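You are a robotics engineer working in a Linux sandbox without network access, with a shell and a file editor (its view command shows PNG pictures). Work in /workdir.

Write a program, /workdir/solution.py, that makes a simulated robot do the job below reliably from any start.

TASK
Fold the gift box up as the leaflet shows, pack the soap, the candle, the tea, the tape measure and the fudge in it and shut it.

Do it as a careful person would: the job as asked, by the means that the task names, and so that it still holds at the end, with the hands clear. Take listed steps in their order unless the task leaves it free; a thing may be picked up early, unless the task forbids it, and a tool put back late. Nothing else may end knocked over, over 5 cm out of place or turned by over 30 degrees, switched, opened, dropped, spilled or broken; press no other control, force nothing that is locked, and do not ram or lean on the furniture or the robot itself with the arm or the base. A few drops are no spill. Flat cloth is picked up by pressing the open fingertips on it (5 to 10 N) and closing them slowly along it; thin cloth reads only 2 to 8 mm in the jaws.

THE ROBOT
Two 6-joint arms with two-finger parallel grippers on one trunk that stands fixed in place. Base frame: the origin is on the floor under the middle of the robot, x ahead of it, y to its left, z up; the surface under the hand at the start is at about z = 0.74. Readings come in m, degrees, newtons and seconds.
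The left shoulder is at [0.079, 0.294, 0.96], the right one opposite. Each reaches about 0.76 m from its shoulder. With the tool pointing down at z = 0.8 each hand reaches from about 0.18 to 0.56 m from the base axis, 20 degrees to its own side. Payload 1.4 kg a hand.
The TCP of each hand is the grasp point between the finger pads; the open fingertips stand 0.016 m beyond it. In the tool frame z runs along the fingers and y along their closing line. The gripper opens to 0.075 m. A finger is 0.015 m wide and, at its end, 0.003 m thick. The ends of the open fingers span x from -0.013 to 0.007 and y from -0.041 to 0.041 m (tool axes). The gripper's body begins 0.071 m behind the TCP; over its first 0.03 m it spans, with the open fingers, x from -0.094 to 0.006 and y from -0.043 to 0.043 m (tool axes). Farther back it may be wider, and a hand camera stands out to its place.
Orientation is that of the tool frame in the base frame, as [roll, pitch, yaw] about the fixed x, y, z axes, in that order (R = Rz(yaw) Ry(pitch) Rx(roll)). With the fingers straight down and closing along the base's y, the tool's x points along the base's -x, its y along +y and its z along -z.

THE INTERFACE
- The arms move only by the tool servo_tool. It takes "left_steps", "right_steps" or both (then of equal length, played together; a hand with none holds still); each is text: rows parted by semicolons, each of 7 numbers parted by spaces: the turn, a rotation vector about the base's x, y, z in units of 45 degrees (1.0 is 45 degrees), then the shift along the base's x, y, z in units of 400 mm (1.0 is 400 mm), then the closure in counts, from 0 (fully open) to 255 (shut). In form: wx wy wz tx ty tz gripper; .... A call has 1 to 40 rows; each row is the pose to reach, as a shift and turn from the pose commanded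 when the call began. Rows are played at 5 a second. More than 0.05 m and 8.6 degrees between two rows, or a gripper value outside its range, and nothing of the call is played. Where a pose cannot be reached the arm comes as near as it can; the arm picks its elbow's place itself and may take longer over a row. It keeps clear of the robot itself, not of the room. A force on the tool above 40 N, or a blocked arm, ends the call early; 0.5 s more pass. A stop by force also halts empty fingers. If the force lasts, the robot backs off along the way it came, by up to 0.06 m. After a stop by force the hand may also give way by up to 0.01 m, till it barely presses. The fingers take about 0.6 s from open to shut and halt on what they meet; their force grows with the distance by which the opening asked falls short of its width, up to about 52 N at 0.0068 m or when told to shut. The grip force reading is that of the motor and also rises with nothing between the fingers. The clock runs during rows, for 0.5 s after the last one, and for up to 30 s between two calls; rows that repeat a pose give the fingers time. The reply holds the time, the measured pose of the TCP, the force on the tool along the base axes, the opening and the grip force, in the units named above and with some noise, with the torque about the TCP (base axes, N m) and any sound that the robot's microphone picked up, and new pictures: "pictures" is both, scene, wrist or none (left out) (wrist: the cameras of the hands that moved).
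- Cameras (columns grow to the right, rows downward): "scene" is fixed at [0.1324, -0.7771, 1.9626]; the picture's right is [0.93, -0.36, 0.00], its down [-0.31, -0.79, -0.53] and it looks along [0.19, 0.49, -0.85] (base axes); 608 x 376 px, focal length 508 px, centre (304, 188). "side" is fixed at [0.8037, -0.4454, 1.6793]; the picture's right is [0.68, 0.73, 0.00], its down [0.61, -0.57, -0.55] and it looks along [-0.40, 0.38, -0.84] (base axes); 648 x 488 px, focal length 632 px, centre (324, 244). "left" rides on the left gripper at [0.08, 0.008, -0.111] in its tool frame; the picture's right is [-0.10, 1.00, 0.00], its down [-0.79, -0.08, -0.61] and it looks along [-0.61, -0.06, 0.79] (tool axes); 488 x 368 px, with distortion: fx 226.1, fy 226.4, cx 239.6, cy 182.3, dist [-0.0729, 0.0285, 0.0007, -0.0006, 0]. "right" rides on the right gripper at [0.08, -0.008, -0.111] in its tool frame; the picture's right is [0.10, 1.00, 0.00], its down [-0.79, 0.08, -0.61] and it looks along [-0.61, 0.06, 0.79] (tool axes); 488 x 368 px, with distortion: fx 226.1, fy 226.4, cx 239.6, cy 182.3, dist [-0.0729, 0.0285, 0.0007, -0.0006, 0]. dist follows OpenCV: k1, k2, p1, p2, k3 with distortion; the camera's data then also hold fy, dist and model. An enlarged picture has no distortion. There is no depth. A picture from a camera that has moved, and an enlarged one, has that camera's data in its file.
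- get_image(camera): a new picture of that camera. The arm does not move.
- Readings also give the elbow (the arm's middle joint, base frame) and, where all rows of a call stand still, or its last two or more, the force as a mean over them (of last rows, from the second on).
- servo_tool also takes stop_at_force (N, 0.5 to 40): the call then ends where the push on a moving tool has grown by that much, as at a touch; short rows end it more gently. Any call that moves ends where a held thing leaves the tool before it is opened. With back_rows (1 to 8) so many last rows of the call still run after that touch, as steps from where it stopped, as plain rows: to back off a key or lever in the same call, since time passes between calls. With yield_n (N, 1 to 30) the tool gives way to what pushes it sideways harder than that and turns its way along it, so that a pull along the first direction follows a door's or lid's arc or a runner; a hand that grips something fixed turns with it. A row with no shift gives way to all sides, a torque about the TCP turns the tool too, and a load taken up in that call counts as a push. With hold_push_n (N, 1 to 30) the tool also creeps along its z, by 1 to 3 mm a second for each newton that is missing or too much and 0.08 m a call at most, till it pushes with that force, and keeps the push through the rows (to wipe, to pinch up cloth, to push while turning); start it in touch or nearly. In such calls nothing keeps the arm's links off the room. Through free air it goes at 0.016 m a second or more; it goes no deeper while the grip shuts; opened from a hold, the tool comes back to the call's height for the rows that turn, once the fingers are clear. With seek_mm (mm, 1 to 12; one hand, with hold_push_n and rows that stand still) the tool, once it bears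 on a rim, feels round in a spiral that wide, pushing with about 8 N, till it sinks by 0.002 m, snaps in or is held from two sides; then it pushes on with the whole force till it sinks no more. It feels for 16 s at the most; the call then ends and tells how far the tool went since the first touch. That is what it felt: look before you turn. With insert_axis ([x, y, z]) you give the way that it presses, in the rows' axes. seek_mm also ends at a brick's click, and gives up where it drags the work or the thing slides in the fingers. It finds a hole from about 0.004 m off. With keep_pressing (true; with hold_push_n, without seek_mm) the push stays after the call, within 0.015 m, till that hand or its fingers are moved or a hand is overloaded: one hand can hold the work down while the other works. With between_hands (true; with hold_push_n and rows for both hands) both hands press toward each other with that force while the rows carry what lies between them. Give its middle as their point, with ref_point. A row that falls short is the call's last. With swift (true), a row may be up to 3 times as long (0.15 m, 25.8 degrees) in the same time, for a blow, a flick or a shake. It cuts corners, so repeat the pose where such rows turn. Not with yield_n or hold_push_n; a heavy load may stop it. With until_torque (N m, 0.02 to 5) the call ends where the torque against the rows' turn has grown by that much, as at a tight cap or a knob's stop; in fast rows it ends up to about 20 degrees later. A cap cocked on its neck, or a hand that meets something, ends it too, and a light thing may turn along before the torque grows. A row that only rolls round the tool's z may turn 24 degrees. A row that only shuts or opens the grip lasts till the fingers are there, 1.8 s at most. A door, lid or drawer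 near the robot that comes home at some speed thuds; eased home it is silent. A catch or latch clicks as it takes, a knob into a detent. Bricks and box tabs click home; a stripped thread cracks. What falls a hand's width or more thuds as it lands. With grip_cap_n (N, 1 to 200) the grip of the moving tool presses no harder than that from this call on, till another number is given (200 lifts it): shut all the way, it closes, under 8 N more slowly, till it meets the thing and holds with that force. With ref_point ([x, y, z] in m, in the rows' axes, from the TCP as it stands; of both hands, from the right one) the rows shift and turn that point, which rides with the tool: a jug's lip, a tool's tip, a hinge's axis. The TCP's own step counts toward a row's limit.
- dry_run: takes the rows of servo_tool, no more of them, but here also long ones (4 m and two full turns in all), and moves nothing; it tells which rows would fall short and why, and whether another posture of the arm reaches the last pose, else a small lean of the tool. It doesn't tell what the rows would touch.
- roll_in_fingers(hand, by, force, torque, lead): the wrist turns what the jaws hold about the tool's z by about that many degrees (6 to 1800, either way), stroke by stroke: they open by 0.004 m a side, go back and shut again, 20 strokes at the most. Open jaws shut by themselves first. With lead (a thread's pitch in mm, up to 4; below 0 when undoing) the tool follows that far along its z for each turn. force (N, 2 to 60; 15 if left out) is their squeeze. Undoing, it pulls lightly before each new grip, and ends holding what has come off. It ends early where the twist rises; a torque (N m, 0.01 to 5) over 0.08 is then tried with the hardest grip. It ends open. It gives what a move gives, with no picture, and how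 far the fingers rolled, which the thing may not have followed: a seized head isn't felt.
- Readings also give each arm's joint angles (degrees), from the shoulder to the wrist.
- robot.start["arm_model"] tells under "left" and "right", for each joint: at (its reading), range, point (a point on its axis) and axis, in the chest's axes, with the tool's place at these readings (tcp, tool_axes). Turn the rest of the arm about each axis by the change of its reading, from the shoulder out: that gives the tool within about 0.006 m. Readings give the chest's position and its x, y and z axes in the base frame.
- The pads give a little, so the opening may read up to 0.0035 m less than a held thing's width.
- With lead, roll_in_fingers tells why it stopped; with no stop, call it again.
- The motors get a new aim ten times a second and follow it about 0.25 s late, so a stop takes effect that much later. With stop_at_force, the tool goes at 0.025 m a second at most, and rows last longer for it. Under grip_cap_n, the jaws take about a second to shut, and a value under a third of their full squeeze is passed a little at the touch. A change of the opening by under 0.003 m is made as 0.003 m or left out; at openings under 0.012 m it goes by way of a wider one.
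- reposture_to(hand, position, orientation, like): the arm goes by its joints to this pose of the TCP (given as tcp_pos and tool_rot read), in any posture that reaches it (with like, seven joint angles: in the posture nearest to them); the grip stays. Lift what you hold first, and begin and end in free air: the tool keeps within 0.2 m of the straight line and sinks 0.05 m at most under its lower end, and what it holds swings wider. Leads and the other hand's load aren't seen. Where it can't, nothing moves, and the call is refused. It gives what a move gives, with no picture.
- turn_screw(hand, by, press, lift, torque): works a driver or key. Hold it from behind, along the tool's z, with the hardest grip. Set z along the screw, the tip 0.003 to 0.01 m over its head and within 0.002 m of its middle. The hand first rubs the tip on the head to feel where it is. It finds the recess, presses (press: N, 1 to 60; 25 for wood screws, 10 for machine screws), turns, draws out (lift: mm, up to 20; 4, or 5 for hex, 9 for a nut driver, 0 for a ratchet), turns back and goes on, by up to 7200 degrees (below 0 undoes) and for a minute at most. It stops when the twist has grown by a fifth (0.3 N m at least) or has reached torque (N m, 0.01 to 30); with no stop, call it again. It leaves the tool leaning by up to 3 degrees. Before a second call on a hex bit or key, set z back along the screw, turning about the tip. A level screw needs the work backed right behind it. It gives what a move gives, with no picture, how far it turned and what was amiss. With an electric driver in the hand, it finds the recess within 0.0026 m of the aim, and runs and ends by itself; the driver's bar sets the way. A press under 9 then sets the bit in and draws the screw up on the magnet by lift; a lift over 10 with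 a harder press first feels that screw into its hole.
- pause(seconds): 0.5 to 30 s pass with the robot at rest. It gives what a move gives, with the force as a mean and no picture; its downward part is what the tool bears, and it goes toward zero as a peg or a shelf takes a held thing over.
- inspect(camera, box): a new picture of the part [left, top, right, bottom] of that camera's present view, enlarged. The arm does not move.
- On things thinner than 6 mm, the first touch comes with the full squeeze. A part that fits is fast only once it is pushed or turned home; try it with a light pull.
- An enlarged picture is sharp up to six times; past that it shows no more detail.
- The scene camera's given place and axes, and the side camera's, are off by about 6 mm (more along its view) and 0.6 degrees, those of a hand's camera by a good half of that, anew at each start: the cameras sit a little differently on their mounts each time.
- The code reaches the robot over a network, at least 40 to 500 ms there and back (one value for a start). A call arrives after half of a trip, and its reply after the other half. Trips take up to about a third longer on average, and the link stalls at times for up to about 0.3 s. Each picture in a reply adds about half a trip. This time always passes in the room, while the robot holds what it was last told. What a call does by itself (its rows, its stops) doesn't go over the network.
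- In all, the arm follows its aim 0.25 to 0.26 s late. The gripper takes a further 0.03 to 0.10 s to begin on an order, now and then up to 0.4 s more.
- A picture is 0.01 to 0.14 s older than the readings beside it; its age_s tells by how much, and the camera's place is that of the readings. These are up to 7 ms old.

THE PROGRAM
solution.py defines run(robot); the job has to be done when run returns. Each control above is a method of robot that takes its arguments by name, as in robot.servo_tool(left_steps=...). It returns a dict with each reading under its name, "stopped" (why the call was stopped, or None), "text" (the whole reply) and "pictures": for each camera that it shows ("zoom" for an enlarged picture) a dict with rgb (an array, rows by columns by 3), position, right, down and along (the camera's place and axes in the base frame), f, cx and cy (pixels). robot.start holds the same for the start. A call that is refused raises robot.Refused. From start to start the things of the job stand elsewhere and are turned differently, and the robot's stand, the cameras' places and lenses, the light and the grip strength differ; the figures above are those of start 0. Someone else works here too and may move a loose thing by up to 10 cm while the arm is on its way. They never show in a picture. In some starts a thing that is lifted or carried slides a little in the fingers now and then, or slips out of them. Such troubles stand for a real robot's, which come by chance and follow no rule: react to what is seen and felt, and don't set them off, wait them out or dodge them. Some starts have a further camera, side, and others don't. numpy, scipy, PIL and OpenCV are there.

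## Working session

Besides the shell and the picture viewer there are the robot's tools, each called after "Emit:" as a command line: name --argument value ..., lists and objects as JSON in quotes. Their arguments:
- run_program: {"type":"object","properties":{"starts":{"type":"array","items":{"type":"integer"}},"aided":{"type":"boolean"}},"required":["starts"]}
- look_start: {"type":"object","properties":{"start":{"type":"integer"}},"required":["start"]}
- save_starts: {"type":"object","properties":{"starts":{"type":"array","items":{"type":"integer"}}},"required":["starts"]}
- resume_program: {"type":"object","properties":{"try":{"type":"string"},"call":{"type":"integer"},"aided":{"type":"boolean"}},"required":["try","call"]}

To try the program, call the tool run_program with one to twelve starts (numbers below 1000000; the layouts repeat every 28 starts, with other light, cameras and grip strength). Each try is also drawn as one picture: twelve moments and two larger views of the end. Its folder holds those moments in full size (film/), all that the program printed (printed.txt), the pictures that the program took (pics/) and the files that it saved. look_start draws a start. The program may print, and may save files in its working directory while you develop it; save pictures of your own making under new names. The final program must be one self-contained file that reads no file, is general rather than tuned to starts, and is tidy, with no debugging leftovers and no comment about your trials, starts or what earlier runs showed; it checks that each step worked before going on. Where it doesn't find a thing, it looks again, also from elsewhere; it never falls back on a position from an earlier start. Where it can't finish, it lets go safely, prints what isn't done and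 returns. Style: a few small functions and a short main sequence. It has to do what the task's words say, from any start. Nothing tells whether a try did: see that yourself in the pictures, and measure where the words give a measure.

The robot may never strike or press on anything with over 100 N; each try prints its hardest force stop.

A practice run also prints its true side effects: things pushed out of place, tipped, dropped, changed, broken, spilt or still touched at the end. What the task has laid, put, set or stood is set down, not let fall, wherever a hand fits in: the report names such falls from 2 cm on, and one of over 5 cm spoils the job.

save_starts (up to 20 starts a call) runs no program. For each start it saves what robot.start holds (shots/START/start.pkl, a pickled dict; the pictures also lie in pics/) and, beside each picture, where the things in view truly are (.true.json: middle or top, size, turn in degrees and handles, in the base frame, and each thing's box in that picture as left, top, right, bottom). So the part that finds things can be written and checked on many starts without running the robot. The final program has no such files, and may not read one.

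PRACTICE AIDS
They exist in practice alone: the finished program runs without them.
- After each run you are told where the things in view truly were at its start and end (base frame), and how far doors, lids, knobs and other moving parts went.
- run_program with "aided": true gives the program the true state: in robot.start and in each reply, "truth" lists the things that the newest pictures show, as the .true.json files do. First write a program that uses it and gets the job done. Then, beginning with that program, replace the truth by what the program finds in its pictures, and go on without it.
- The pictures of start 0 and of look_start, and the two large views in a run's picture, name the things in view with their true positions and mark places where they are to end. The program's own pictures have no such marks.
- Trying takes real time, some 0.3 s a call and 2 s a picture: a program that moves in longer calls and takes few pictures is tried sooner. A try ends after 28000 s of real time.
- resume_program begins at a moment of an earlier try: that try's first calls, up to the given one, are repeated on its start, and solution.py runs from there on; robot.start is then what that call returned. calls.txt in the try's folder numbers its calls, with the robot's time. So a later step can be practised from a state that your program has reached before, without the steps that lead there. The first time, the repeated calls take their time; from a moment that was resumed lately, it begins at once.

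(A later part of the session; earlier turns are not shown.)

```bash
cd /workdir; cat dev/rig.py dev/plan.py dev/fold.py
```

```text
# ---------------------------------------------------------------- moving the soft arms

STIFFNESS = np.array([80., 80, 80, 10, 10, 10])
PLAY = np.radians([.15, .06, 0, .05, .11, .15])
SAG = np.radians([0, .06, .05, .7, 1., 0])
DROOP = np.radians([0, .1, .25, 0, 0, 0])
FREE = np.zeros(6)
WIDE = .075


class Trouble(Exception):
    """A step did not go as it should."""


class Slipped(Trouble):
    """What lay between the jaws has left them."""


def down(force):
    return np.array([0, 0, -force, 0, 0, 0.])


def wrench(T, *forces):
    """Forces, as pairs of point and force, summed up about the fingertips."""
    return sum(np.r_[f, np.cross(p - T[:3, 3], f)] for p, f in forces)


def giving(hand, q, push):
    """How far the joints give under a push, and what part that is of the most that the robot lets them trail."""
    J = jacobian(hand, q)
    give = push @ J / STIFFNESS
    lag = (J @ give[..., None])[..., 0]
    return give, np.maximum(norm(lag[..., :3]) / .108, norm(lag[..., 3:]) / .31)


class Arm:
    """One arm. Poses are those of the fingertips, in a frame whose z = 0 is the table top."""

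    def __init__(self, hand, reading):
        self.hand, self.width = hand, WIDE
        self.stand, self.offset = shift(z=-.74), np.zeros(6)
        self.q = joints(hand, reading)
        self.restart(fk(hand, self.q))

    def restart(self, sent):
        self.aim, self.sent = self.q.copy(), sent
        self.way = self.lead = self.push = self.trim = FREE
        self.goal = self.tip()

    def place(self, q):
        return self.stand @ fk(self.hand, q + self.offset) @ TIP

    def solve(self, T):
        return ik(self.hand, inv(self.stand) @ T @ inv(TIP)) - self.offset

    def correct(self, stand, offset):
        q, self.stand, self.offset = self.solve(self.goal), stand, offset
        self.goal = self.place(q)

    def bent(self):
        return self.q - PLAY * self.way + SAG * (gravity_torque(self.hand, self.q) - self.push @ jacobian(self.hand, self.q))

    def pressing(self, T, push):
        """Pushes that build up to the one given: the fingertips first sink straight in, so that they do not skid."""
        J = jacobian(self.hand, self.solve(T))
        sinking = np.linalg.solve(J / STIFFNESS @ J.T + 1e-7 * np.eye(6), down(.007))
        return [sinking / 2, sinking, *np.linspace(sinking, push, 5), push]

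    def tip(self):
        return self.place(self.bent())

    def command(self, T, push):
        """The pose to ask for, so that the joints, which trail and give, get to T and push so hard there."""
        q = self.solve(T)
        weight = gravity_torque(self.hand, q)
        q = q - SAG * weight + self.trim
        moves = abs(q - self.aim) > .001
        friction = np.radians([.26, .15 + .13 * abs(weight[1]), .95, .75, .62, .48])
        self.way = np.where(moves, np.sign(q - self.aim), self.way)
        self.lead = self.lead + np.clip(self.way - self.lead, *(np.array([-1, 1]) * (.7 if push.any() else 2)))
        self.aim, self.goal, self.push = np.where(moves, q, self.aim), T, push
        give, strain = giving(self.hand, self.aim, push)
        return fk(self.hand, np.clip(self.aim + self.lead * (friction + PLAY) - DROOP + give / max(1, strain), *LIMITS))

    def row(self, T, width):
        step = np.r_[rotvec(T[:3, :3] @ self.sent[:3, :3].T) / (np.pi / 4), (T - self.sent)[:3, 3] / .4]
        return ' '.join('%.5f' % v for v in step) + ' %d' % round(255 * np.clip(1 - width / WIDE, 0, 1))


class Rig:
    def __init__(self, robot):
        self.robot, self.now, self.clicks = robot, robot.start, 0
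        self.arms = {hand: Arm(hand, self.now) for hand in SIDE}

    def take(self, reading):
        self.now = reading
        self.clicks += ''.join(re.findall('heard:.*', reading['text'])).count('click')
        for hand, arm in self.arms.items():
            arm.q = joints(hand, reading)

    def wait(self, seconds):
        self.take(self.robot.pause(seconds=seconds))

    def opening(self, hand):
        return self.now[hand + '_grip_width']

    def force(self, hand):
        return np.array(self.now[hand + '_wrist_force'])

    def play(self, hand, path, **options):
        self.play_together({hand: path}, **options)

    def play_together(self, paths, **options):
        """One row for each (pose, opening, push) of the paths; rows that are too long are split."""
        arms = [self.arms[hand] for hand in paths]
        rows, last = [], [arm.sent for arm in arms]
        for steps in zip(*paths.values()):
            asked = [arm.command(T, push) for arm, (T, _, push) in zip(arms, steps)]
            n = 1 + int(np.max([apart(A, B) / (.048, .145) for A, B in zip(last, asked)]))
            rows += [[(between(A, B, (k + 1) / n), step[1]) for A, B, step in zip(last, asked, steps)] for k in range(n)]
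            last = asked
        for k in range(0, len(rows), 40):
            self.send(dict(zip(arms, zip(*rows[k:k + 40]))), options if k + 40 >= len(rows) else {})

    def send(self, rows, options):
        steps = {arm.hand + '_steps': '; '.join(arm.row(*row) for row in rows[arm]) for arm in rows}
        try:
            self.take(self.robot.servo_tool(**steps, **options))
        except self.robot.Refused as refusal:
            for arm in rows:
                arm.restart(arm.sent)
            raise Trouble(str(refusal))
        short = re.search(r'as far as the arm can: row (\d+)', self.now['text'])
        for arm, own in rows.items():
            arm.sent, arm.width = own[int(short[1]) - 1 if short else -1]
        if 'now the measured one' in self.now['text']:
            for arm in self.arms.values():
                arm.restart(fk(arm.hand, arm.q))
        if self.now['stopped'] or short and int(short[1]) < len(own):
            for arm in rows:
                arm.restart(arm.sent)
            raise (Slipped if 'left the tool' in self.now['text'] else Trouble)(self.now['stopped'] or 'a move fell short')

    def line(self, hand, *stops, step=.03, width=None, push=FREE, hold=0):
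        """The path that leads straight from one pose to the next."""
        arm, path = self.arms[hand], []
        for A, B in zip((arm.goal,) + stops, stops):
            n = 1 + int((apart(A, B) / (step, min(.12, step * 12))).max())
            path += [(between(A, B, (k + 1) / n), arm.width if width is None else width, push) for k in range(n)]
        return path + path[-1:] * hold

    def move(self, hand, *stops, **how):
        self.play(hand, self.line(hand, *stops, **how))

    def settle(self, hand):
        """In free air, take out what the joints still lack of the goal."""
        arm = self.arms[hand]
        for _ in range(2):
            if (apart(arm.tip(), arm.goal) < (.0012, .012)).all():
                break
            lack = arm.solve(arm.goal) - arm.bent()
            arm.trim = arm.trim + np.where(abs(lack) > .0015, np.clip(lack, -.02, .02), 0)
            self.play(hand, [(arm.goal, arm.width, FREE)] * 2)

    def press(self, hand, T, push):
        """Set the fingertips down from just above a pose, and push there."""
        arm = self.arms[hand]
        self.play(hand, self.line(hand, T, step=.004) + [(T, arm.width, p) for p in arm.pressing(T, push)])

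    def plant(self, hand, T, push):
        """Press on a spot. If the fingertips come down beside it, lift them and allow for that."""
        arm = self.arms[hand]
        self.press(hand, T, push)
        for _ in range(2):
            miss = (T - arm.tip())[:2, 3]
            if norm(miss) > .0045:
                log('  skid', I_(miss * 1000))
                self.play(hand, [(T, arm.width, p) for p in arm.pressing(T, push)[::-2]] + [(shift(z=.009) @ T, arm.width, FREE)])
                arm.trim = arm.trim + arm.solve(shift(*.8 * miss) @ T) - arm.solve(T)
                self.grip(hand, arm.width, 2)
                self.press(hand, T, push)

    def grip(self, hand, width, rows=3, **options):
        arm = self.arms[hand]
        self.play(hand, [(arm.goal, width, arm.push)] * rows, **options)


# ---------------------------------------------------------------- what is in the way

BODY = np.array([[[-.2, 0, .79], [.179, .435, .885]], [[-.2, .235, .8], [.122, .365, 1.06]], [[-.2, 0, .8], [.125, .06, 2]]])
SAFE = .085
TUCKED = np.radians([0, -10, 10, -20, 0, 0])


def hand_blocks(width):
    """The hand behind its fingertips, as blocks in their frame: slices of the wedge-shaped fingers, the body, the motor and the camera."""
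    d, half = np.linspace(.021, .086, 6), max(.043, width / 2 + .033)
    wedge = np.stack([vec(-.003 - .9 * d, -width / 2 - .002 - .36 * d, -d), vec(.006, width / 2 + .002 + .36 * d, .013 - d)], 1)
    return np.r_[wedge, [[(-.095, -half, -.116), (.006, half, -.086)], [(-.076, -.031, -.215), (-.014, .031, -.116)], [(.06, -.024, -.155), (.108, .024, -.115)]]]


def hand_points(width):
    return np.array([corner for block in hand_blocks(width)[[1, 3, 6, 7, 8]] for corner in itertools.product(*block.T)])


def outside(P, block):
    return norm(np.maximum(np.maximum(block[0] - P, P - block[1]), 0))


def arm_points(arm, q, width, as_read=False):
    """Balls that stand for the fingertips, the hand and the arm up to its elbow: centres and radii."""
    F = frames(arm.hand, q) if as_read else [arm.stand @ T for T in frames(arm.hand, q + arm.offset)]
    hand = apply(F[5] @ FLANGE @ TIP, np.vstack([[(0, width / 2, -.01), (0, -width / 2, -.01)], hand_points(width)]))
    links = [apply(F[4], [(0, 0, 0), (.05, 0, 0), (0, 0, .074)]), apply(F[2], [(.18, 0, .06), (.1, 0, .06), (0, 0, 0)])]
    return np.concatenate([hand] + links, -2), np.r_[np.zeros(hand.shape[-2]), .04, .038, .05, .045, .045, .05]


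def off_leaflet(job, P):
    u, v, z = np.moveaxis(apply(inv(job.leaflet), P), -1, 0)
    return np.maximum(abs(u) - .22, .3 * z - v)


def off_things(job, P):
    """How far points lie from the things on the table, where they are low enough to meet them."""
    gap = np.ones(P.shape[:-1])
    for name, T in job.things.items():
        gap = np.minimum(gap, norm(P[..., :2] - T[:2, 3]) - THINGS[name].radius)
    return np.where(P[..., 2] < .026, gap, 1)


def off_body(arm, q):
    """How far the arm keeps from the robot's board, shoulders and pole."""
    P, r = arm_points(arm, q, WIDE, True)
    P[..., 1] = abs(P[..., 1])
    return np.min([(outside(P, block) - r).min(-1) for block in BODY], 0)


def room(job, hand, q, width):
    """How far the arm keeps from the robot and the leaflet; below 0 too where it meets the table or a thing."""
    P, r = arm_points(job.arms[hand], q, width)
    gap = (off_leaflet(job, P) - .015 - r).min(-1)
    near = (P[..., 0] - r).min(-1) < BODY[0, 1, 0] + .06
    gap[near] = np.minimum(gap[near], off_body(job.arms[hand], q[near]))
    gap[gap <= 0] = -1
    return np.where(((P[..., 2] - r)[..., 2:].min(-1) < .002) | (off_things(job, P[..., 2:-6, :]).min(-1) < 0), -1, gap)


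def between_arms(job, q):
    (A, ra), (B, rb) = (arm_points(job.arms[hand], q[hand], job.arms[hand].width) for hand in SIDE)
    squares = (A * A).sum(-1)[..., :, None] + (B * B).sum(-1)[..., None, :] - 2 * A @ np.swapaxes(B, -1, -2)
    return (np.sqrt(abs(squares)) - ra[:, None] - rb).min((-1, -2))


def ease(job, hand, T, width=.03, force=0):
    """How freely the arm takes these poses and presses down there: the degrees left to its joints, or 2 mm of room for each."""
    q = job.arms[hand].solve(T)
    score = leeway(q)
    able = score > 0
    score[able] = np.minimum(score[able], room(job, hand, q[able], width) / .002 + 4)
    if force:
        give, strain = giving(hand, q[able], down(force))
        score[able] = np.min([score[able], leeway(q[able] + give) + 2, 60 * (1.1 - strain), off_body(job.arms[hand], q[able] + give) / .001], 0)
    return score


def clear_of_box(T, width, points):
    P = apply(inv(T), points)
    return min(outside(P, block).min() for block in hand_blocks(width))


def travel(job, hand, T, width=None, height=SAFE):
    """Go by the joints to a pose in free air, high over the table on the way and tucked in if need be."""
    arm = job.arms[hand]
    start, end = arm.solve(arm.goal), arm.solve(T)
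    width, height = arm.width if width is None else width, max(height, rim(job.angles)[:, 2].max() + .012)
    routes = []
    for via in ([], [np.r_[(start[0] + end[0]) / 2, TUCKED[1:]]], [np.r_[start[0], TUCKED[1:]], np.r_[end[0], TUCKED[1:]]]):
        stops = [start] + via + [end]
        Q = np.vstack([start] + [np.linspace(a, b, 2 + int(abs(b - a).max() / .1))[1:] for a, b in zip(stops, stops[1:])])
        for _ in range(12):
            P, r = arm_points(arm, Q, WIDE)
            Q[(P[..., 2] - r).min(-1) < height, 1] -= .025
        other = job.arms[OTHER[hand]]
        over_table = np.minimum(job.ends[1] - P[..., 1] - r, P[..., 1] - r - job.ends[0]).min(-1) + .04
        gap = np.min([room(job, hand, Q, WIDE), between_arms(job, {hand: Q, other.hand: other.q}) - .02, over_table], 0)
        routes.append((min(gap.min(), gap[0], gap[-1], .03) - min(gap[0], gap[-1], .03) - .002 * len(via), Q))
    Q = max(routes, key=lambda route: route[0])[1]
    arm.trim = FREE
    job.play(hand, [(P, width, FREE) for P in arm.place(Q)] + [(T, width, FREE)])


def out_of_sight(arm, eye):
    """The swing to its side at which the tucked arm hides the least of the table from a camera."""
    swings = SIDE[arm.hand] * np.radians(np.arange(60, 121, 15))
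    P, r = arm_points(arm, vec(swings, *TUCKED[1:]), WIDE)
    rays = vec(*np.meshgrid(np.linspace(.25, .6, 8), np.linspace(-.3, .3, 13)), 0).reshape(-1, 1, 1, 3) - eye
    hidden = (norm(np.cross(rays, P - eye)) / norm(rays) < r + .02).any(-1).mean(0)
    return swings[np.argmin(hidden + .1 * abs(swings))]


def rest(job, hand):
    arm = job.arms[hand]
    if arm.push.any():
        back_off(job, hand)
    T = arm.place(np.r_[job.aside[hand], TUCKED[1:]])
    if apart(T, arm.goal)[0] > .01:
        travel(job, hand, T)


def back_off(job, hand, width=None, by=0.):
    """Let off any push, open the jaws so far, draw them back and lift them over the box."""
    arm = job.arms[hand]
    width = arm.width if width is None else np.clip(job.opening(hand) + .015, width, WIDE)
    easing = [(arm.goal, arm.width, arm.push * part) for part in (.6, .3, 0)] + [(arm.goal, width, FREE)]
    out = arm.goal @ shift(z=-by)
    above = shift(z=max(0, .07 - out[2, 3] + width / 2 * abs(out[2, 1]))) @ out
    job.play(hand, easing + job.line(hand, out, above, step=.015, width=width), grip_cap_n=200)


def lift_hands(job):
    for hand in 2 * list(SIDE):
        if job.arms[hand].goal[2, 3] < .065:
            with contextlib.suppress(Trouble):
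                back_off(job, hand, 0)


@contextlib.contextmanager
def attempt(job, hand, turned=(), slid=.008):
    """Try a move on the box. If the robot is stopped in it, lift the hands clear. Then see what it did, and count it if it did nothing."""
    before, done = dict(job.angles), not turned
    try:
        yield
    except Trouble as trouble:
        log('trying again:', str(trouble)[:60])
        done = False
        lift_hands(job)
    look_at_box(job, hand, {name: before[name] for name in turned}, slid)
    job.mishaps = 0 if done or any(job.angles[name] > before[name] + 2 for name in turned) else job.mishaps + 1


def upright(hand, p, yaw=None, lean=0., most=35, steady=False):
    """Fingers down on points p, leaning back toward the shoulder as far as the reach asks for; if steady, alike along a track."""
    d = p[..., :2] - SHOULDER[hand][:2]
    way = np.degrees(np.arctan2(d[..., 1], d[..., 0]))
    lean = np.clip((norm(d) - .43 + .5 * p[..., 2]) * 250, lean, most)
    lean = lean.max(0) if steady else lean
    return pose(p) @ spin('z', way) @ spin('y', -lean) @ spin('z', 0 if yaw is None else yaw - way) @ DOWN


# ---------------------------------------------------------------- where to have the box for a step


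class Way:
    """One way to do a step: a hand, its key poses for any box poses, the box's points that need the table under them,
    and the ways in which the other hand might hold the box meanwhile."""

    def __init__(self, hand, poses, width=.03, cost=0., rests=(BALANCE,), forces=(), holds=(), **how):
        self.hand, self.width, self.cost, self.rests, self.forces, self.holds = hand, width, cost, rests, forces, holds
        self.poses = poses if callable(poses) else lambda B: B[..., None, :, :] @ poses
        self.__dict__.update(how)

    def score(self, job, B):
        able = np.flatnonzero(apply(B, self.rests)[..., 0].min(-1) > job.edge + .025)
        T = self.poses(B[able])
        for k in range(T.shape[1]):
            reached = leeway(job.arms[self.hand].solve(T[:, k])) > 0
            able, T = able[reached], T[reached]
        score = np.full(len(B), -99.)
        if len(able):
            eases = [ease(job, self.hand, P, self.width, force) for P, force in itertools.zip_longest(np.moveaxis(T, 1, 0), self.forces)]
            score[able] = np.where(np.min(eases, 0) > 0, np.min(eases, 0).clip(max=20) - self.cost, -99)
        able = score > -99
        if self.holds and able.any():
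            score[able] = np.minimum(score[able], np.max([self.beside(job, hold, B[able]) for hold in self.holds], 0))
        return score

    def beside(self, job, hold, B):
        """How well a hold of the other hand goes with this way."""
        score = hold.score(job, B)
        able = score > -99
        gap = between_arms(job, {way.hand: job.arms[way.hand].solve(way.poses(B[able])[:, :n]) for way, n in ((self, None), (hold, 1))}).min(-1)
        score[able] = np.where(gap > .012, np.minimum(score[able], (gap - .012) / .002), -99)
        return score


def imagined(job, **angles):
    """The job as it will be when these creases are folded."""
    job = copy.copy(job)
    job.angles = {**job.angles, **angles}
    return job


def best(job, ways):
    if not ways:
        raise Trouble('no way to do the next step')
    scores = [way.score(job, job.box[None])[0] for way in ways]
    return ways[np.argmax(scores + RANDOM.uniform(0, 2 * job.mishaps, len(ways)) * np.greater(scores, 2))], max(scores)


def on_the_way(A, B, n=8, part=1):
    """Box poses from A to each of B, turning about the box's balance point."""
    t = np.linspace(0, part, n + 1)
    a, b = apply(A, BALANCE), apply(B, BALANCE)[..., None, :]
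    p = a + t[:, None] * (b - a)
    return planar(p[..., 0], p[..., 1], heading(A) + t * wrap(heading(B) - heading(A))[..., None]) @ shift(y=-BALANCE[1])


def lies_well(job, B):
    P = apply(B, rim(job.angles, .06))
    return ((apply(B, BALANCE)[..., 0] > job.edge + .045) & (off_leaflet(job, P).min(-1) > .03)
            & (off_things(job, P * (1, 1, 0)).min(-1) > .015) & (P[..., 0].min(-1) > .08) & (P[..., 1].min(-1) > job.ends[0]) & (P[..., 1].max(-1) < job.ends[1]))


def in_both_hands_reach(job, B):
    base, lid = apply(B, (0, 0, 0)), apply(B, (0, .227, 0))
    return (norm((base - SHOULDER[job.front])[..., :2]) < .61) & (norm((lid - SHOULDER[OTHER[job.front]])[..., :2]) < .63) & (lid[..., 0] > job.edge + .01)


def find_spot(job, steps):
    """The box pose near the present one that suits all these steps best, as do the poses round it, and how well."""
    x, y, turn = np.meshgrid(job.edge + np.arange(.04, .33, .018), np.arange(-.3, .31, .025), job.square + np.arange(-80, 81, 8))
    B = planar(x.ravel(), y.ravel(), turn.ravel()) @ shift(y=-BALANCE[1])
    grips = wall_grips(job)
    score = np.where(True if grips else in_both_hands_reach(job, B), np.full(len(B), 12.), -99)
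    score[score > 0] -= 99 * ~lies_well(job, B[score > 0])
    for ways in steps + [grips] * bool(grips):
        top = np.full(len(B), -99.)
        for way in sorted(ways, key=lambda way: way.cost):
            left = (score > 0) & (top < np.minimum(score, 20 - way.cost))
            top[left] = np.maximum(top[left], way.score(job, B[left]))
        score = np.minimum(score, top)
    around = minimum_filter(score.clip(-3).reshape(x.shape), footprint=generate_binary_structure(3, 1)).ravel()
    score = np.where(score > 0, (score + around) / 2, -99)
    far = norm(apply(B, BALANCE) - apply(job.box, BALANCE)) + abs(wrap(heading(B) - heading(job.box))) * .003
    top = np.argsort(20 * far - score)[:200]
    k = top[np.argmax((score - 20 * far)[top] - 50 * ~lies_well(job, on_the_way(job.box, B[top])[:, 3:]).all(-1))]
    return B[k], score[k]


# ---------------------------------------------------------------- folding a panel up between the fingers

BEND = {'RS': 162, 'LS': 162, 'IW': 45, 'RLW': 167, 'LLW': 167, 'LF': 124}
STANDS = {'RS': 85, 'LS': 85, 'IW': 4.5, 'RLW': 87, 'LLW': 87, 'LF': 52}


def unit(degrees):
    return np.array([0, np.cos(np.radians(degrees)), np.sin(np.radians(degrees))])


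def tilt(job, name):
    return job.angles[name] + job.angles['WT'] * (name == 'IW')


def tilted(name, angle):
    """The angles of the creases that bend when a panel is tilted so far; the inner wall has two."""
    return {'WT': angle / 2, 'IW': angle / 2} if name == 'IW' else {name: angle}


class Straddle:
    """The hand astride a crease, closing across it. Points are in the crease's frame, with y outward and z up."""

    def __init__(self, job, name, along, flip, slant):
        self.name = name
        self.crease = folded({**job.angles, **tilted(name, 0)})[next(iter(tilted(name, 0)))] @ shift(along)
        self.turn = spin('z', 90 - 90 * flip) @ spin('y', -slant)

    def edge(self, angle):
        """The lower corner of the panel's free edge."""
        return (self.name == 'IW') * WIDTH['WT'] * unit(angle / 2) + WIDTH[self.name] * unit(angle) + CARD / 2 * unit(angle - 90)

    def jaws(self, B, inner, lean, opening, *forces):
        """Pose, opening and push, given the inner fingertip's place and the lean toward the inside."""
        H = B @ self.crease
        T = H @ pose(inner + opening / 2 * unit(lean) + (0, 0, .003 * max(0, unit(lean)[2]))) @ spin('x', 180 + lean) @ self.turn
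        return T, opening, FREE + wrench(T, *((apply(H, p), H[:3, :3] @ f) for p, f in forces))


class Stroke(Straddle):
    """One fingertip holds the card down inside a crease, while the other finger brings the panel up and over.

    The panel's edge cannot slide on the pad until it stands steeply to the closing line, so at first the
    hand rolls with it. A flat panel thus rises only a little; the next stroke gets farther round it."""

    def __init__(self, job, name, along, flip, slant, most):
        super().__init__(job, name, along, flip, slant)
        self.start, self.force = tilt(job, name), 23
        self.flat = self.edge(self.start)[2] < .0045
        free = WIDE - self.edge(self.start)[1]
        self.most = min(most, 30 if self.flat else 90)
        self.plan(max(.012, free / 2 - .002) if self.flat else np.clip(free - .008, .012, WIDTH[name] + .008))

    def plan(self, inside):
        """The panel's angles and the hand's leans, with the inner fingertip so far inside the crease."""
        self.inner, self.steps, most, width = np.array([0, -inside, CARD / 2]), [], self.most, WIDTH[self.name]
        grip = 0 if self.flat else (self.edge(self.start) - self.inner)[2]
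        for angle in np.arange(self.start, BEND[self.name] + 1.75, 3.5):
            span, over = self.edge(angle) - self.inner, .8 * width * unit(angle) + CARD / 2 * unit(angle - 90) - self.inner
            rolling = np.degrees(np.arctan2(span[2], span[1]) - np.arcsin(min(1, grip / norm(span))))
            if (rolling > most + 1 and angle - most < 58) or (angle - 90 > most and (inside * unit(most)[2] < .019 or inside < width * unit(180 - angle)[1] + .005)):
                break
            lean = min(most, max(rolling, angle - 85))
            self.steps.append((angle, lean if angle < 130 else min(lean, np.degrees(np.arctan2(over[2], over[1])))))

    def touch(self, angle, lean):
        """Where the outer finger meets the panel."""
        beyond = (self.edge(angle) - self.inner) @ unit(lean + 90) / (unit(angle) @ unit(lean + 90))
        return self.edge(angle) - unit(angle) * (beyond if angle - 90 > lean else 0)

    def row(self, B, angle, lean, opening=None, part=1):
        outer, bend = self.touch(angle, lean), min(1, (angle - self.start) / 12)
        lift = CREASE / norm(outer) * bend * unit(angle + 90)
        return self.jaws(B, self.inner, lean, opening or (outer - self.inner) @ unit(lean), (outer, lift), (self.inner, (0, -4 * bend, -part * self.force) - lift))


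def strokes(job, name):
    ways, card = [], rim(job.angles, .01, without=[name, 'IW', 'WT'])
    span = {'RS': .045, 'LS': .045, 'IW': 0}.get(name, .03)
    for along, flip, slant, most in itertools.product({-span, 0, span}, (1, -1), (-24, -12, 0, 12, 24), (38, 30)):
        stroke = Stroke(job, name, along, flip, slant, most)
        steepest = max(stroke.steps, key=lambda step: step[::-1])
        first, last = (stroke.row(np.eye(4), *step, WIDE)[0] for step in (stroke.steps[0], steepest))
        keys = np.array([first, stroke.row(np.eye(4), *steepest)[0], shift(z=.06) @ first, last @ shift(z=-.04)])
        gap = min(clear_of_box(T, width, card) for T, width in zip(keys, (WIDE, .03, WIDE, WIDE)))
        if gap > 0:
            cost = abs(along) * 30 + (slant / 12) ** 2 + (38 - most) * .5 + 500 * max(0, .006 - gap)
            rests = apply(stroke.crease, [stroke.inner, stroke.edge(0) * stroke.flat])
            ways += [Way(hand, keys, .07, cost, rests, [21, 15], stroke=stroke) for hand in SIDE]
    return ways


def close_on_edge(job, hand, stroke):
    """Come down astride the crease and close on the panel's edge. A low panel stops the jaws, which tells where the inner finger stands."""
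    first, low = stroke.steps[0], stroke.start < 27
    T, _, push = stroke.row(job.box, first[0], -1 * stroke.flat, WIDE)
    travel(job, hand, shift(z=.07) @ T, WIDE, height=.06)
    job.move(hand, shift(z=.009) @ T, step=.012)
    job.settle(hand)
    job.plant(hand, T, push)
    note(job, 'pressed %s inside %.0f to %.0f lean %.0f' % (stroke.name, -1000 * stroke.inner[1], *stroke.steps[-1]))
    stroke.force -= np.clip(job.force(hand)[2] - 26, 0, 5)
    span, push = stroke.row(job.box, *first)[1], push * stroke.force / 23
    rows = [(T, width, push) if stroke.flat else stroke.row(job.box, *first, width) for width in np.linspace(WIDE, span, 5)]
    rows += [(rows[-1][0], span - (.014 if low else .006), rows[-1][2])] * (5 if low else 2)
    job.play(hand, rows, grip_cap_n=18 if stroke.flat else 14 if stroke.steps[-1][0] < 135 else 20)
    note(job, 'closed')
    if job.opening(hand) < span - .011:
        raise Trouble('the finger missed the edge')
    if low and not stroke.flat:
        stroke.plan(max(.01, job.opening(hand) + .001 - span - stroke.inner[1]))


def make_stroke(job, hand, stroke):
    rest(job, OTHER[hand])
    close_on_edge(job, hand, stroke)
    rows, tight = [stroke.row(job.box, *step) for step in stroke.steps], .014 if stroke.flat else .003
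    job.angles.update(tilted(stroke.name, .6 * (stroke.steps[-1][0] - (24 if stroke.name == 'IW' else 12))))
    job.play(hand, [(T, width - tight, push) for T, width, push in rows[1:] + rows[-1:] * 4])
    note(job, 'top')
    steepest = max(stroke.steps, key=lambda step: step[::-1])
    opening = np.r_[np.arange(stroke.row(job.box, *steepest)[1], WIDE, .004), WIDE]
    job.play(hand, rows[:stroke.steps.index(steepest):-2] + [stroke.row(job.box, *steepest, width, .87) for width in opening])
    back_off(job, hand, WIDE, .04)


def fold_panel(job, name):
    whole = 0
    for _ in range(18):
        if tilt(job, name) > STANDS[name] * (.95 if whole > 1 else 1):
            return
        way, = arrange(job, lambda: [strokes(job, name)], lambda: [strokes(imagined(job, **{name: 45}), name)] * (name != 'IW'))
        with attempt(job, way.hand, [name]):
            make_stroke(job, way.hand, way.stroke)
            whole += way.stroke.steps[-1][0] > BEND[name] - 4
    raise Trouble('the panel %s does not stay up' % name)


def fold_up(job, *names):
    """Fold these panels up, the handiest first."""
    names = list(names)
    while names:
        names.sort(key=lambda name: best(job, strokes(job, name))[1])
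        fold_panel(job, names.pop())
```

```bash
cd /workdir; cat dev/tray.py dev/pack.py
```

```text
# ---------------------------------------------------------------- ears and front wall: one hand works, one holds the box down


WALL = -.088
BEND.update(RFE=161, LFE=161, RBE=164, LBE=164)
STANDS.update(RFE=84, LFE=84, RBE=86, LBE=86)


def pins(hand, places):
    def way(x, y):
        poses = lambda B: upright(hand, apply(B, [(x, y, CARD), (x, y, .07)]), None, 4, 14)
        return Way(hand, poses, .06, abs(x) * 40, [(x, y, 0)], [14])
    return [way(x, y) for x, y in places]


def pin(job, work, poses, force):
    """Hold the box down with the other hand's fingertips, as far from the working hand as need be."""
    def worth(way):
        T = way.poses(job.box)[0]
        gap = min(clear_of_box(T, way.width, apply(poses, hand_points(.05)).reshape(-1, 3)), clear_of_box(poses, .05, apply(T, hand_points(way.width))))
        return min(work.beside(job, way, job.box[None])[0], 12) - 400 * max(0, .05 - gap), gap
    way = max(work.holds, key=worth)
    T, above = way.poses(job.box)
    note(job, 'pin at %s: %s' % (way.rests, np.round(worth(way), 3)))
    rest(job, work.hand)
    travel(job, way.hand, above, way.width)
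    job.move(way.hand, shift(z=.01) @ T, step=.02)
    job.press(way.hand, T, down(force))


def ear_hold(job, name, flip, angles):
    """Poses that hold an ear by its faces from above, its side wall upright. A hand that bulges toward the crease keeps farther off."""
    E = np.array([folded({**job.angles, PANELS[name][0]: 90, name: angle})[name] for angle in angles])
    along, height, slant = (.044, .025, 0) if flip > 0 else (.05, .029, -12)
    return planar(*apply(E, (0, along, 0))[:, :2].T, np.degrees(np.arctan2(flip * E[:, 1, 1], flip * E[:, 0, 1]))) @ shift(z=height) @ spin('y', slant) @ DOWN


def ear_turns(job, name):
    hand = job.front if name[1] == 'F' else OTHER[job.front]
    places = itertools.product((-.03, .03), (.17, .22) if name[1] == 'F' else (-.045,) if job.angles['FW'] > 10 else (-.17,))
    ways, holds = [], pins(OTHER[hand], places)
    for flip in (1, -1) if job.angles[name] < 60 else (1,):
        T = ear_hold(job, name, flip, np.r_[np.linspace(job.angles[name], BEND[name], 4), 90])
        ways.append(Way(hand, np.r_[T, shift(z=.045) @ T[[0, -1]]], .03, 1.5 * (1 - flip), holds=holds, flip=flip))
    return ways


def turn_ear(job, name, way):
    hand = way.hand
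    T = job.box @ ear_hold(job, name, way.flip, np.r_[np.arange(job.angles[name], BEND[name], 6), [BEND[name]] * 10, np.linspace(BEND[name], 96, 10)])
    pin(job, way, T, 14)
    seen, upright_ = (apply(job.box @ folded({**job.angles, **side})[name], (0, .044, 0)) for side in ({}, {PANELS[name][0]: 90}))
    over = shift(*2 * (seen - upright_)[:2]) @ T[0]
    travel(job, hand, shift(z=.05) @ over, .065)
    job.move(hand, over, step=.015)
    job.play(hand, [(between(over, T[0], t), .065 * (1 - t), FREE) for t in (.2, .4, .6, .8, 1, 1)], grip_cap_n=20)
    job.grip(hand, 0, 4)
    note(job, 'holds %s flip %d' % (name, way.flip))
    if job.opening(hand) < .001:
        raise Trouble('the ear is not between the fingers')
    job.play(hand, [(P, 0, FREE) for P in T[:-10]]); note(job, 'top')
    job.angles[name] = 88
    job.play(hand, [(P, 0, FREE) for P in T[-10:]])
    back_off(job, hand, .035)
    back_off(job, OTHER[hand])


def fold_ear(job, name, later):
    for turns in range(5):
        if job.angles[name] > STANDS[name] - 2 * max(0, turns - 1):
            return
        way, = arrange(job, lambda: [ear_turns(job, name)], lambda: [ear_turns(job, other) for other in later])
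        with attempt(job, way.hand, [name]):
            turn_ear(job, name, way)
    raise Trouble('the ear %s does not stay in' % name)


def fold_ears(job):
    for name, *later in (('RFE', 'LFE'), ('LFE',), ('RBE', 'LBE'), ('LBE',)):
        fold_ear(job, name, later)


# Front wall's angle, fold, place on the inner wall, hand's lean, gap to the front wall, push of the inner finger and of the outer one.
ROLL = [(90, 22, .03, -20, .03, 8, 0), (90, 45, .028, -20, .03, 9, 0), (89, 65, .028, -20, .03, 9, 0), (84, 82, .028, -20, .028, 9.5, -1),
        (82, 98, .028, -19, .02, 10, -1), (82, 112, .029, -16, .007, 10, 0), (83, 126, .031, -12, 0, 10, 3), (84, 140, .033, -8, 0, 9, 6),
        (86, 150, .036, -5, 0, 9, 9)]


def begun(job):
    return job.angles['FW'] > 30 or tilt(job, 'IW') > 45


class Front(Straddle):
    """The hand across the front wall, which rises together with the inner wall as one long flap."""

    REACH = WIDTH['FW'] + WIDTH['WT'] + WIDTH['IW']

    def __init__(self, job, flip, slant):
        super().__init__(job, 'FW', 0, flip, slant)
        self.wall, self.fold = (job.angles['FW'], min(tilt(job, 'IW'), 130)) if begun(job) else (45, 11)

    def by_outer(self, B, outer, lean, opening, force=(0, 0, 0)):
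        return self.jaws(B, outer - opening * unit(lean), lean, opening, (outer, force))

    def lifting(self, B):
        """The outer finger slips under the flap's edge and carries it up."""
        rows = [self.by_outer(B, vec(0, self.REACH + .014, z), -35, .05) for z in (.06, .04, .025, .012, .006, .002)]
        rows += [self.by_outer(B, vec(0, self.REACH + y, 0), -35, .05, (0, -2, -3)) for y in np.arange(.014, -.009, -.0025)]
        for angle in np.arange(2, 89, 3.5):
            radius, lean, opening, thrust = (np.interp(angle, (0, 40, 88), v) for v in ((.096, .086, .084), (-35, -30, -15), (.05, .04, .03), (4, 2, 0)))
            rows.append(self.by_outer(B, radius * unit(angle), lean, opening, 3 * min(1, angle / 12) * unit(angle + 90) - thrust * unit(angle)))
        return rows + rows[-1:] * 2 + [self.by_outer(B, radius * unit(angle), -15, .03) for radius, angle in ((.09, 70), (.1, 55), (.12, 50), (.14, 50))]

    def wiping(self, B, wall, fold, along, lean, gap, press, inward):
        """The inner fingertip presses on the inner wall, so far along it, and the outer one keeps a gap from the front wall or backs it."""
        out = unit(wall - 90)
        inner = WIDTH['FW'] * unit(wall) + WIDTH['WT'] * unit(wall + min(.8 * fold, 80)) + along * unit(wall + fold) + CARD / 2 * unit(wall + fold - 90)
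        opening = (CARD / 2 + gap - inner @ out) / (unit(lean) @ out)
        return self.jaws(B, inner, lean, opening, (inner, press * unit(wall + 90 + fold)), (inner + opening * unit(lean), -inward * out))

    def rolling(self, B):
        """The wall's top bends first, till it lies on the ears, then the inner wall. A roll that has sprung open is first stood up by the outer finger."""
        if self.fold < 50:
            keys = [(self.wall - 24, self.fold, .032, -20, .03, 0, 0), (self.wall + 12, self.fold, .03, -20, .03, 2, 0), (90, self.fold, .03, -20, .03, 3, 0)]
            rows, keys = [], keys + [key for key in ROLL if key[1] > self.fold]
        else:
            rows = [self.by_outer(B, .04 * unit(angle) + CARD / 2 * unit(angle - 90), np.interp(angle, (50, 90), (-35, -22)), WIDE, 4 * ramp(angle, self.wall, 90) * unit(angle + 90))
                    for angle in np.arange(self.wall - 22, 91, 4)]
            keys = [(90, self.fold - 20, .03, -22, 0, 0, 4)] + [(*key[:4], 0, key[5], max(3, key[6])) for key in ROLL if key[1] > self.fold]
        rows += [self.wiping(B, *key) for a, b in zip(keys, keys[1:]) for key in np.linspace(a, b, 4, endpoint=False)] + [self.wiping(B, *keys[-1])]
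        return [(rows[0][0] @ shift(z=-back), *rows[0][1:]) for back in (.07, .045, .02)] + rows

    def pinching(self, B, *keys):
        """Upright fingers on both sides of the rolled wall, for each opening, height and push down."""
        rows = [self.by_outer(B, vec(0, CARD / 2, height), 0, max(width, .011), (0, -3, -downward)) for width, height, downward in keys]
        return [(T, key[0], push) for (T, _, push), key in zip(rows, keys)]


def front_rolls(job):
    ways, holds = [], []
    for yaw, slant in ((0, -15), (180, 15), (0, 0), (180, 0), (270, 0)):
        T = shift(0, .025, CARD) @ spin('y', slant) @ spin('x', -26 if slant or yaw == 270 else -16) @ spin('z', yaw) @ DOWN
        holds.append(Way(OTHER[job.front], np.array([T, shift(z=.07) @ T]), 0, 0 if slant else 3, [(0, .025, 0)], [18]))
    for flip, slant in itertools.product((1, -1), (-15, 0, 15)):
        front = Front(job, flip, slant)
        rows = front.pinching(np.eye(4), (.02, .004, 0)) + front.rolling(np.eye(4))[::-1] + ([] if begun(job) else front.lifting(np.eye(4)))
        ways.append(Way(job.front, np.array([row[0] for row in rows[::6]]), .05, abs(slant) * .2, [(0, -.085, 0), (0, -.21, 0)], [14], holds, front=front))
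    return ways


def roll_front(job, way):
    """Roll the inner wall over till its tabs meet the floor, then pinch it at its foot, which brings the tabs over their slots."""
    hand, other, front = way.hand, job.arms[OTHER[way.hand]], way.front
    lifting, rolling = front.lifting(job.box), front.rolling(job.box)
    pin(job, way, np.array([row[0] for row in lifting + rolling]), 18)
    pinned = other.goal, other.width, other.push

    def work(rows, cap):
        with contextlib.suppress(Slipped):
            job.play_together({hand: rows, other.hand: [pinned] * len(rows)}, grip_cap_n=cap)
        note(job, 'rolling')

    if not begun(job):
        travel(job, hand, lifting[0][0], lifting[0][1], height=.06)
        job.play(hand, lifting); note(job, 'let go')
        job.angles.update(tilted('IW', 12), FW=44)
    travel(job, hand, rolling[0][0], rolling[0][1], height=.08)
    job.play(hand, rolling[:-24], grip_cap_n=14); note(job, 'rolled')
    job.angles.update(tilted('IW', 93), FW=50)
    for k in range(-24, 0, 4):
        work(rolling[k:][:4] + [rolling[k + 3]], 14)
    for _ in range(3):
        work(front.pinching(job.box, *((.031, .005, force) for force in (4, 8, 12, 16, 16, 16))), 200)
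        work(front.pinching(job.box, *((width, .005, 1) for width in (.026, .02, .014, 0, 0, 0, 0, 0))), 200)
        if job.opening(hand) < .013:
            break
    if not .0065 < job.opening(hand) < .013:
        raise Trouble('the front wall is not between the fingers')
    job.angles.update(tilted('IW', 178), FW=89, RS=89, LS=89, RFE=90, LFE=90)
    work(front.pinching(job.box, *[(.013, .02, 0)] * 4, *[(.0085, .02, 0)] * 3, *[(.0085, .01, 8)] * 3, *[(.0085, .008, 14)] * 3), 40)
    back_off(job, hand, .03)
    back_off(job, other.hand)


def wall_presses(job):
    ways = []
    for hand, yaw, slant in itertools.product(SIDE, (90, 270), (-10, 0, 10)):
        T = shift(0, WALL + .001, .052) @ spin('y', slant) @ spin('z', yaw) @ DOWN
        ways.append(Way(hand, np.array([T, shift(z=.03) @ T]), 0, abs(slant) * .2, [(0, WALL, 0)], [22]))
    return ways


def seat_front(job, way):
    T, above = way.poses(job.box)
    rest(job, OTHER[way.hand])
    travel(job, way.hand, above, 0, height=.08)
    job.move(way.hand, shift(z=.012) @ T, step=.01)
    job.settle(way.hand)
    job.press(way.hand, T, down(26)); note(job, 'seated')
    back_off(job, way.hand)


def lock_front(job):
    for _ in range(6):
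        if tilt(job, 'IW') < 160:
            if not begun(job):
                fold_panel(job, 'IW')
            way, = arrange(job, lambda: [front_rolls(job)])
            with attempt(job, way.hand, ['FW', 'IW']):
                roll_front(job, way)
        else:
            way, = arrange(job, lambda: [wall_presses(job)])
            with attempt(job, way.hand, ['FW', 'IW']):
                seat_front(job, way)
        if job.clicks:
            job.angles.update(FW=90, WT=90, IW=90)
            return
    if tilt(job, 'IW') < 170:
        raise Trouble('the inner wall does not click in')


# ---------------------------------------------------------------- moving the things

LOW_HOLD = .008


def grips(name, slants, skews=(0,), shifts=(0,)):
    """Fingertip poses in a thing's frame, across its narrow side, and how much each is worth less."""
    turn, slant, skew, back = (a.ravel() for a in np.meshgrid(np.arange(0, 360, THINGS[name].alike), slants, skews, shifts))
    G = spin('z', turn) @ shift(-back, 0, LOW_HOLD + abs(slant) * 1e-4) @ spin('z', skew) @ spin('y', -slant) @ DOWN
    return G, abs(slant) * .1 + abs(skew) * .2 + back * 200


def free_of_others(job, name, T, width):
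    """Whether the fingers, open so wide, miss the other things."""
    P = apply(T, [(x, y * (width / 2 + .004), 0) for x in (-.015, .006) for y in (1, -1)])
    free = np.ones(T.shape[:-2], bool)
    for other, place in job.things.items():
        if other != name:
            free &= (abs(apply(inv(place), P)[..., :2]) > np.array([THINGS[other].length, THINGS[other].width]) / 2 + .002).any(-1).all(-1)
    return free


def picking(job, name, hand, G):
    T = job.things[name] @ G
    return np.min([ease(job, hand, P, WIDE) for P in (T, T @ shift(z=-.08), shift(z=.06) @ T)], 0) - 10 * ~free_of_others(job, name, T, .07)


def plan_carry(job, name, places, worth, G, cost):
    """The best score, hand, grip and place to take a thing to."""
    found = []
    for hand in SIDE:
        pick = picking(job, name, hand, G)
        for k in np.flatnonzero(pick > 1):
            put = np.minimum(ease(job, hand, places @ G[k], .06), ease(job, hand, shift(z=.06) @ places @ G[k], .06))
            score = np.where(put > 3, np.minimum(np.minimum(put, pick[k]), 12) - cost[k] + worth, -99)
            found.append((score.max(), hand, G[k], places[score.argmax()]))
    return max(found, key=lambda f: f[0], default=(-99, None, None, None))


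def reach_for(job, name, hand, G):
    """Bring the open hand over a thing and look. True if it lies about where the grip was planned for."""
    before = job.things[name]
    rest(job, OTHER[hand])
    travel(job, hand, before @ G @ shift(z=-.08), WIDE)
    return look_for(job, name, hand) and (apart(before, job.things[name]) < (.012, .17)).all()


def carry(job, name, hand, G, place, height):
    """Take a thing to a place, with the fingertips so high on the way. True if it was set down there."""
    thing, arm, done = THINGS[name], job.arms[hand], False
    if not reach_for(job, name, hand, G):
        return False
    T = shift(z=floor_under(job, job.things[name])) @ job.things[name] @ G
    with contextlib.suppress(Slipped):
        job.move(hand, T @ shift(z=-.045), T, step=.012, hold=1)
        job.grip(hand, 0, 7, grip_cap_n=thing.squeeze)
        note(job, 'picked ' + name)
        if abs(job.opening(hand) - thing.width) < .01:
            x, _, z = (inv(T) @ arm.tip())[:3, 3]
            job.move(hand, shift(z=height) @ T, step=.015)
            T = place @ G @ shift(x, 0, z)
            travel(job, hand, shift(z=height) @ T, height=height)
            job.move(hand, shift(z=.026) @ T, step=.012)
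            job.settle(hand); note(job, 'above')
            job.move(hand, T, step=.006, hold=1); note(job, 'down')
            job.things[name], done = planar(*place[:2, 3], heading(place)), True
    job.grip(hand, max(job.opening(hand), thing.width - .002) + .008, 4, grip_cap_n=200)
    out = arm.goal @ shift(z=-.025)
    job.move(hand, out, shift(z=max(0, .09 - out[2, 3])) @ out, step=.012)
    look_for(job, name, hand)
    return done


def draw_nearer(job, name):
    """Pull a thing that no grip reaches toward the robot, with one fingertip on the far part of its top, lest it tip."""
    thing, centre = THINGS[name], job.things[name][:3, 3]
    hand = min(SIDE, key=lambda hand: norm(SHOULDER[hand] - centre))
    way = np.degrees(np.arctan2(*(centre - SHOULDER[hand])[1::-1]))
    pulls = apply(spin('z', way + np.arange(-45, 46, 15)), (-.08, 0, 0))
    others = np.vstack([apply(job.box, rim(job.angles))] + [apply(T, THINGS[other].outline()) for other, T in job.things.items() if other != name])
    gaps = norm((centre + pulls)[:, None] - others).min(-1) - thing.radius
    pull = pulls[np.argmax(gaps.clip(max=.01) - .5 * norm(centre + pulls - SHOULDER[hand]))]
    beyond, lean, roll = (a.ravel() for a in np.meshgrid(np.linspace(-.004, thing.width / 2 - .008, 4), np.arange(30, 63, 2), np.arange(-100, 101, 10)))
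    T = pose(centre + (0, 0, HEIGHT) - np.outer(beyond, pull / norm(pull))) @ spin('z', way) @ spin('y', -lean) @ spin('z', roll) @ DOWN
    T, lean, beyond, roll = (a[abs(T[:, 2, 1]) < .64] for a in (T @ shift(y=.015 * np.sign(T[:, 2, 1])), lean, beyond, roll))  # else the finger's slippery back touches, not its pad
    bare = copy.copy(job)
    bare.things = {other: place for other, place in job.things.items() if other != name}
    score = np.min([ease(bare, hand, pose(d) @ T) for d in (np.zeros(3), pull, (0, 0, .04))], 0)
    k = np.argmax(score.clip(max=4) - .05 * lean + 100 * beyond + RANDOM.uniform(0, job.mishaps, len(T))); T = T[k]
    log('draw', name, 'score %.1f' % score[k], I_(pull * 1000), beyond[k], lean[k], roll[k])
    if score.max() < 0:
        raise Trouble('the %s is out of reach' % name)
    if reach_for(job, name, hand, inv(job.things[name]) @ shift(z=.02) @ T):
        T = pose(job.things[name][:3, 3] - centre) @ T
        job.move(hand, shift(z=.03) @ T, shift(z=.01) @ T, step=.012, width=.03, hold=1)
        job.settle(hand)
        job.press(hand, T, down(4)); note(job, 'on top')
        job.move(hand, pose(pull) @ T, step=.006, push=down(4) + np.r_[25 * pull, 0, 0, 0]); note(job, 'drawn')
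        job.things[name] = pose(pull) @ job.things[name]
        job.move(hand, shift(z=.04) @ job.arms[hand].goal, shift(z=.04) @ job.arms[hand].goal @ shift(z=-.04), step=.012)
        job.grip(hand, WIDE, 1)
        look_for(job, name, hand)
        job.mishaps = (job.mishaps + 1) * int(norm(job.things[name][:3, 3] - centre) < .015)


def parking(job, name):
    """Places at the table's ends, and what each is worth."""
    x, y, turn = (a.ravel() for a in np.meshgrid(job.edge + np.arange(.06, .34, .015), [.44, .47, .5, .53, .56], np.arange(-60, 300, 30)))
    y = y * np.sign(job.things[name][1, 3])
    P = planar(x, y, turn)
    free = (off_leaflet(job, P[:, :3, 3]) > .1) & (y > job.ends[0] + .06) & (y < job.ends[1] - .06) & (np.hypot(x - .06, abs(y) - .3) < .53)
    free &= norm(P[:, None, :3, 3] - apply(job.box, rim(job.angles))).min(-1) > .06
    for other, place in job.things.items():
        if other != name:
            free &= norm(P[:, :2, 3] - place[:2, 3]) > .092
    way = np.degrees(np.arctan2(abs(y) - .3, x - .06)) * np.sign(y)
    return P[free], (60 * (abs(y) - .53) - 30 * (x - job.edge) - .05 * abs(wrap(turn - way, 180)))[free]


def clear_table(job):
    """Put the things at the table's ends, where they are in easy reach and out of the blank's way."""
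    left = [name for name in THINGS if abs(job.things[name][1, 3]) < .485
            or max(picking(job, name, hand, grips(name, (0, 8, 16))[0]).max() for hand in SIDE) < 8]
    for _ in range(16):
        if not left:
            return look_at_box(job, job.front)
        left.sort(key=lambda name: -abs(job.things[name][1, 3]))
        for name in left:
            score, hand, G, place = plan_carry(job, name, *parking(job, name), *grips(name, (-10, 0, 10, 20, 30, 40, 48), (-25, 0, 25), (0, .012)))
            if score > -50:
                log('park', name, hand, '%.1f' % score, I_(place[:2, 3] * 1000))
                if carry(job, name, hand, G, place, .045):
                    left.remove(name)
                break
        else:
            draw_nearer(job, left[0])
    raise Trouble('the things cannot be cleared away')


def packed(job, name):
    """Whether a thing lies in the box, clear of where the lid's wings and flap go."""
    P = apply(inv(job.box) @ job.things[name], THINGS[name].outline())
    return (abs(P[:, 0]) < .078).all() and (abs(P[:, 1] - .005) < .084).all()


def placings(job, name):
    """The ways to put a thing in its slot, held so that it can also be picked up."""
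    x, y, turn, lean = THINGS[name].slot
    slot = shift(x, y, CARD) @ spin('z', turn) @ shift(z=.001 * (lean != 0) + LOW_HOLD) @ spin('x', lean) @ shift(z=-LOW_HOLD)
    ways = []
    for hand, slant in itertools.product(SIDE, (-8, 0, 8, 16, 24)):
        G, cost = grips(name, [slant])
        pick = picking(job, name, hand, G)
        for flip in (0, 180) * int(pick.max() > 3):
            T = slot @ spin('z', flip) @ G[0]
            ways.append(Way(hand, np.array([T, shift(z=.07) @ T]), .06, cost[0] + max(0, 10 - pick.max()), grip=G[pick.argmax()]))
    return ways


def pack(job, name):
    for _ in range(5):
        way, = arrange(job, lambda: [placings(job, name)], lambda: [placings(job, other) for other in THINGS if not packed(job, other)])
        carry(job, name, way.hand, way.grip, way.poses(job.box)[0] @ inv(way.grip), .072)
        look_at_box(job, way.hand)
        T = inv(job.box) @ job.things[name]; log('placed', name, I_(T[:2, 3] * 1000), '%.0f' % heading(T), 'slot', THINGS[name].slot, packed(job, name))
        if (abs(T[:2, 3]) < .08).all():
            return
    raise Trouble('the %s is not in the box' % name)


def pack_all(job):
    for name in THINGS:
        pack(job, name)
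```

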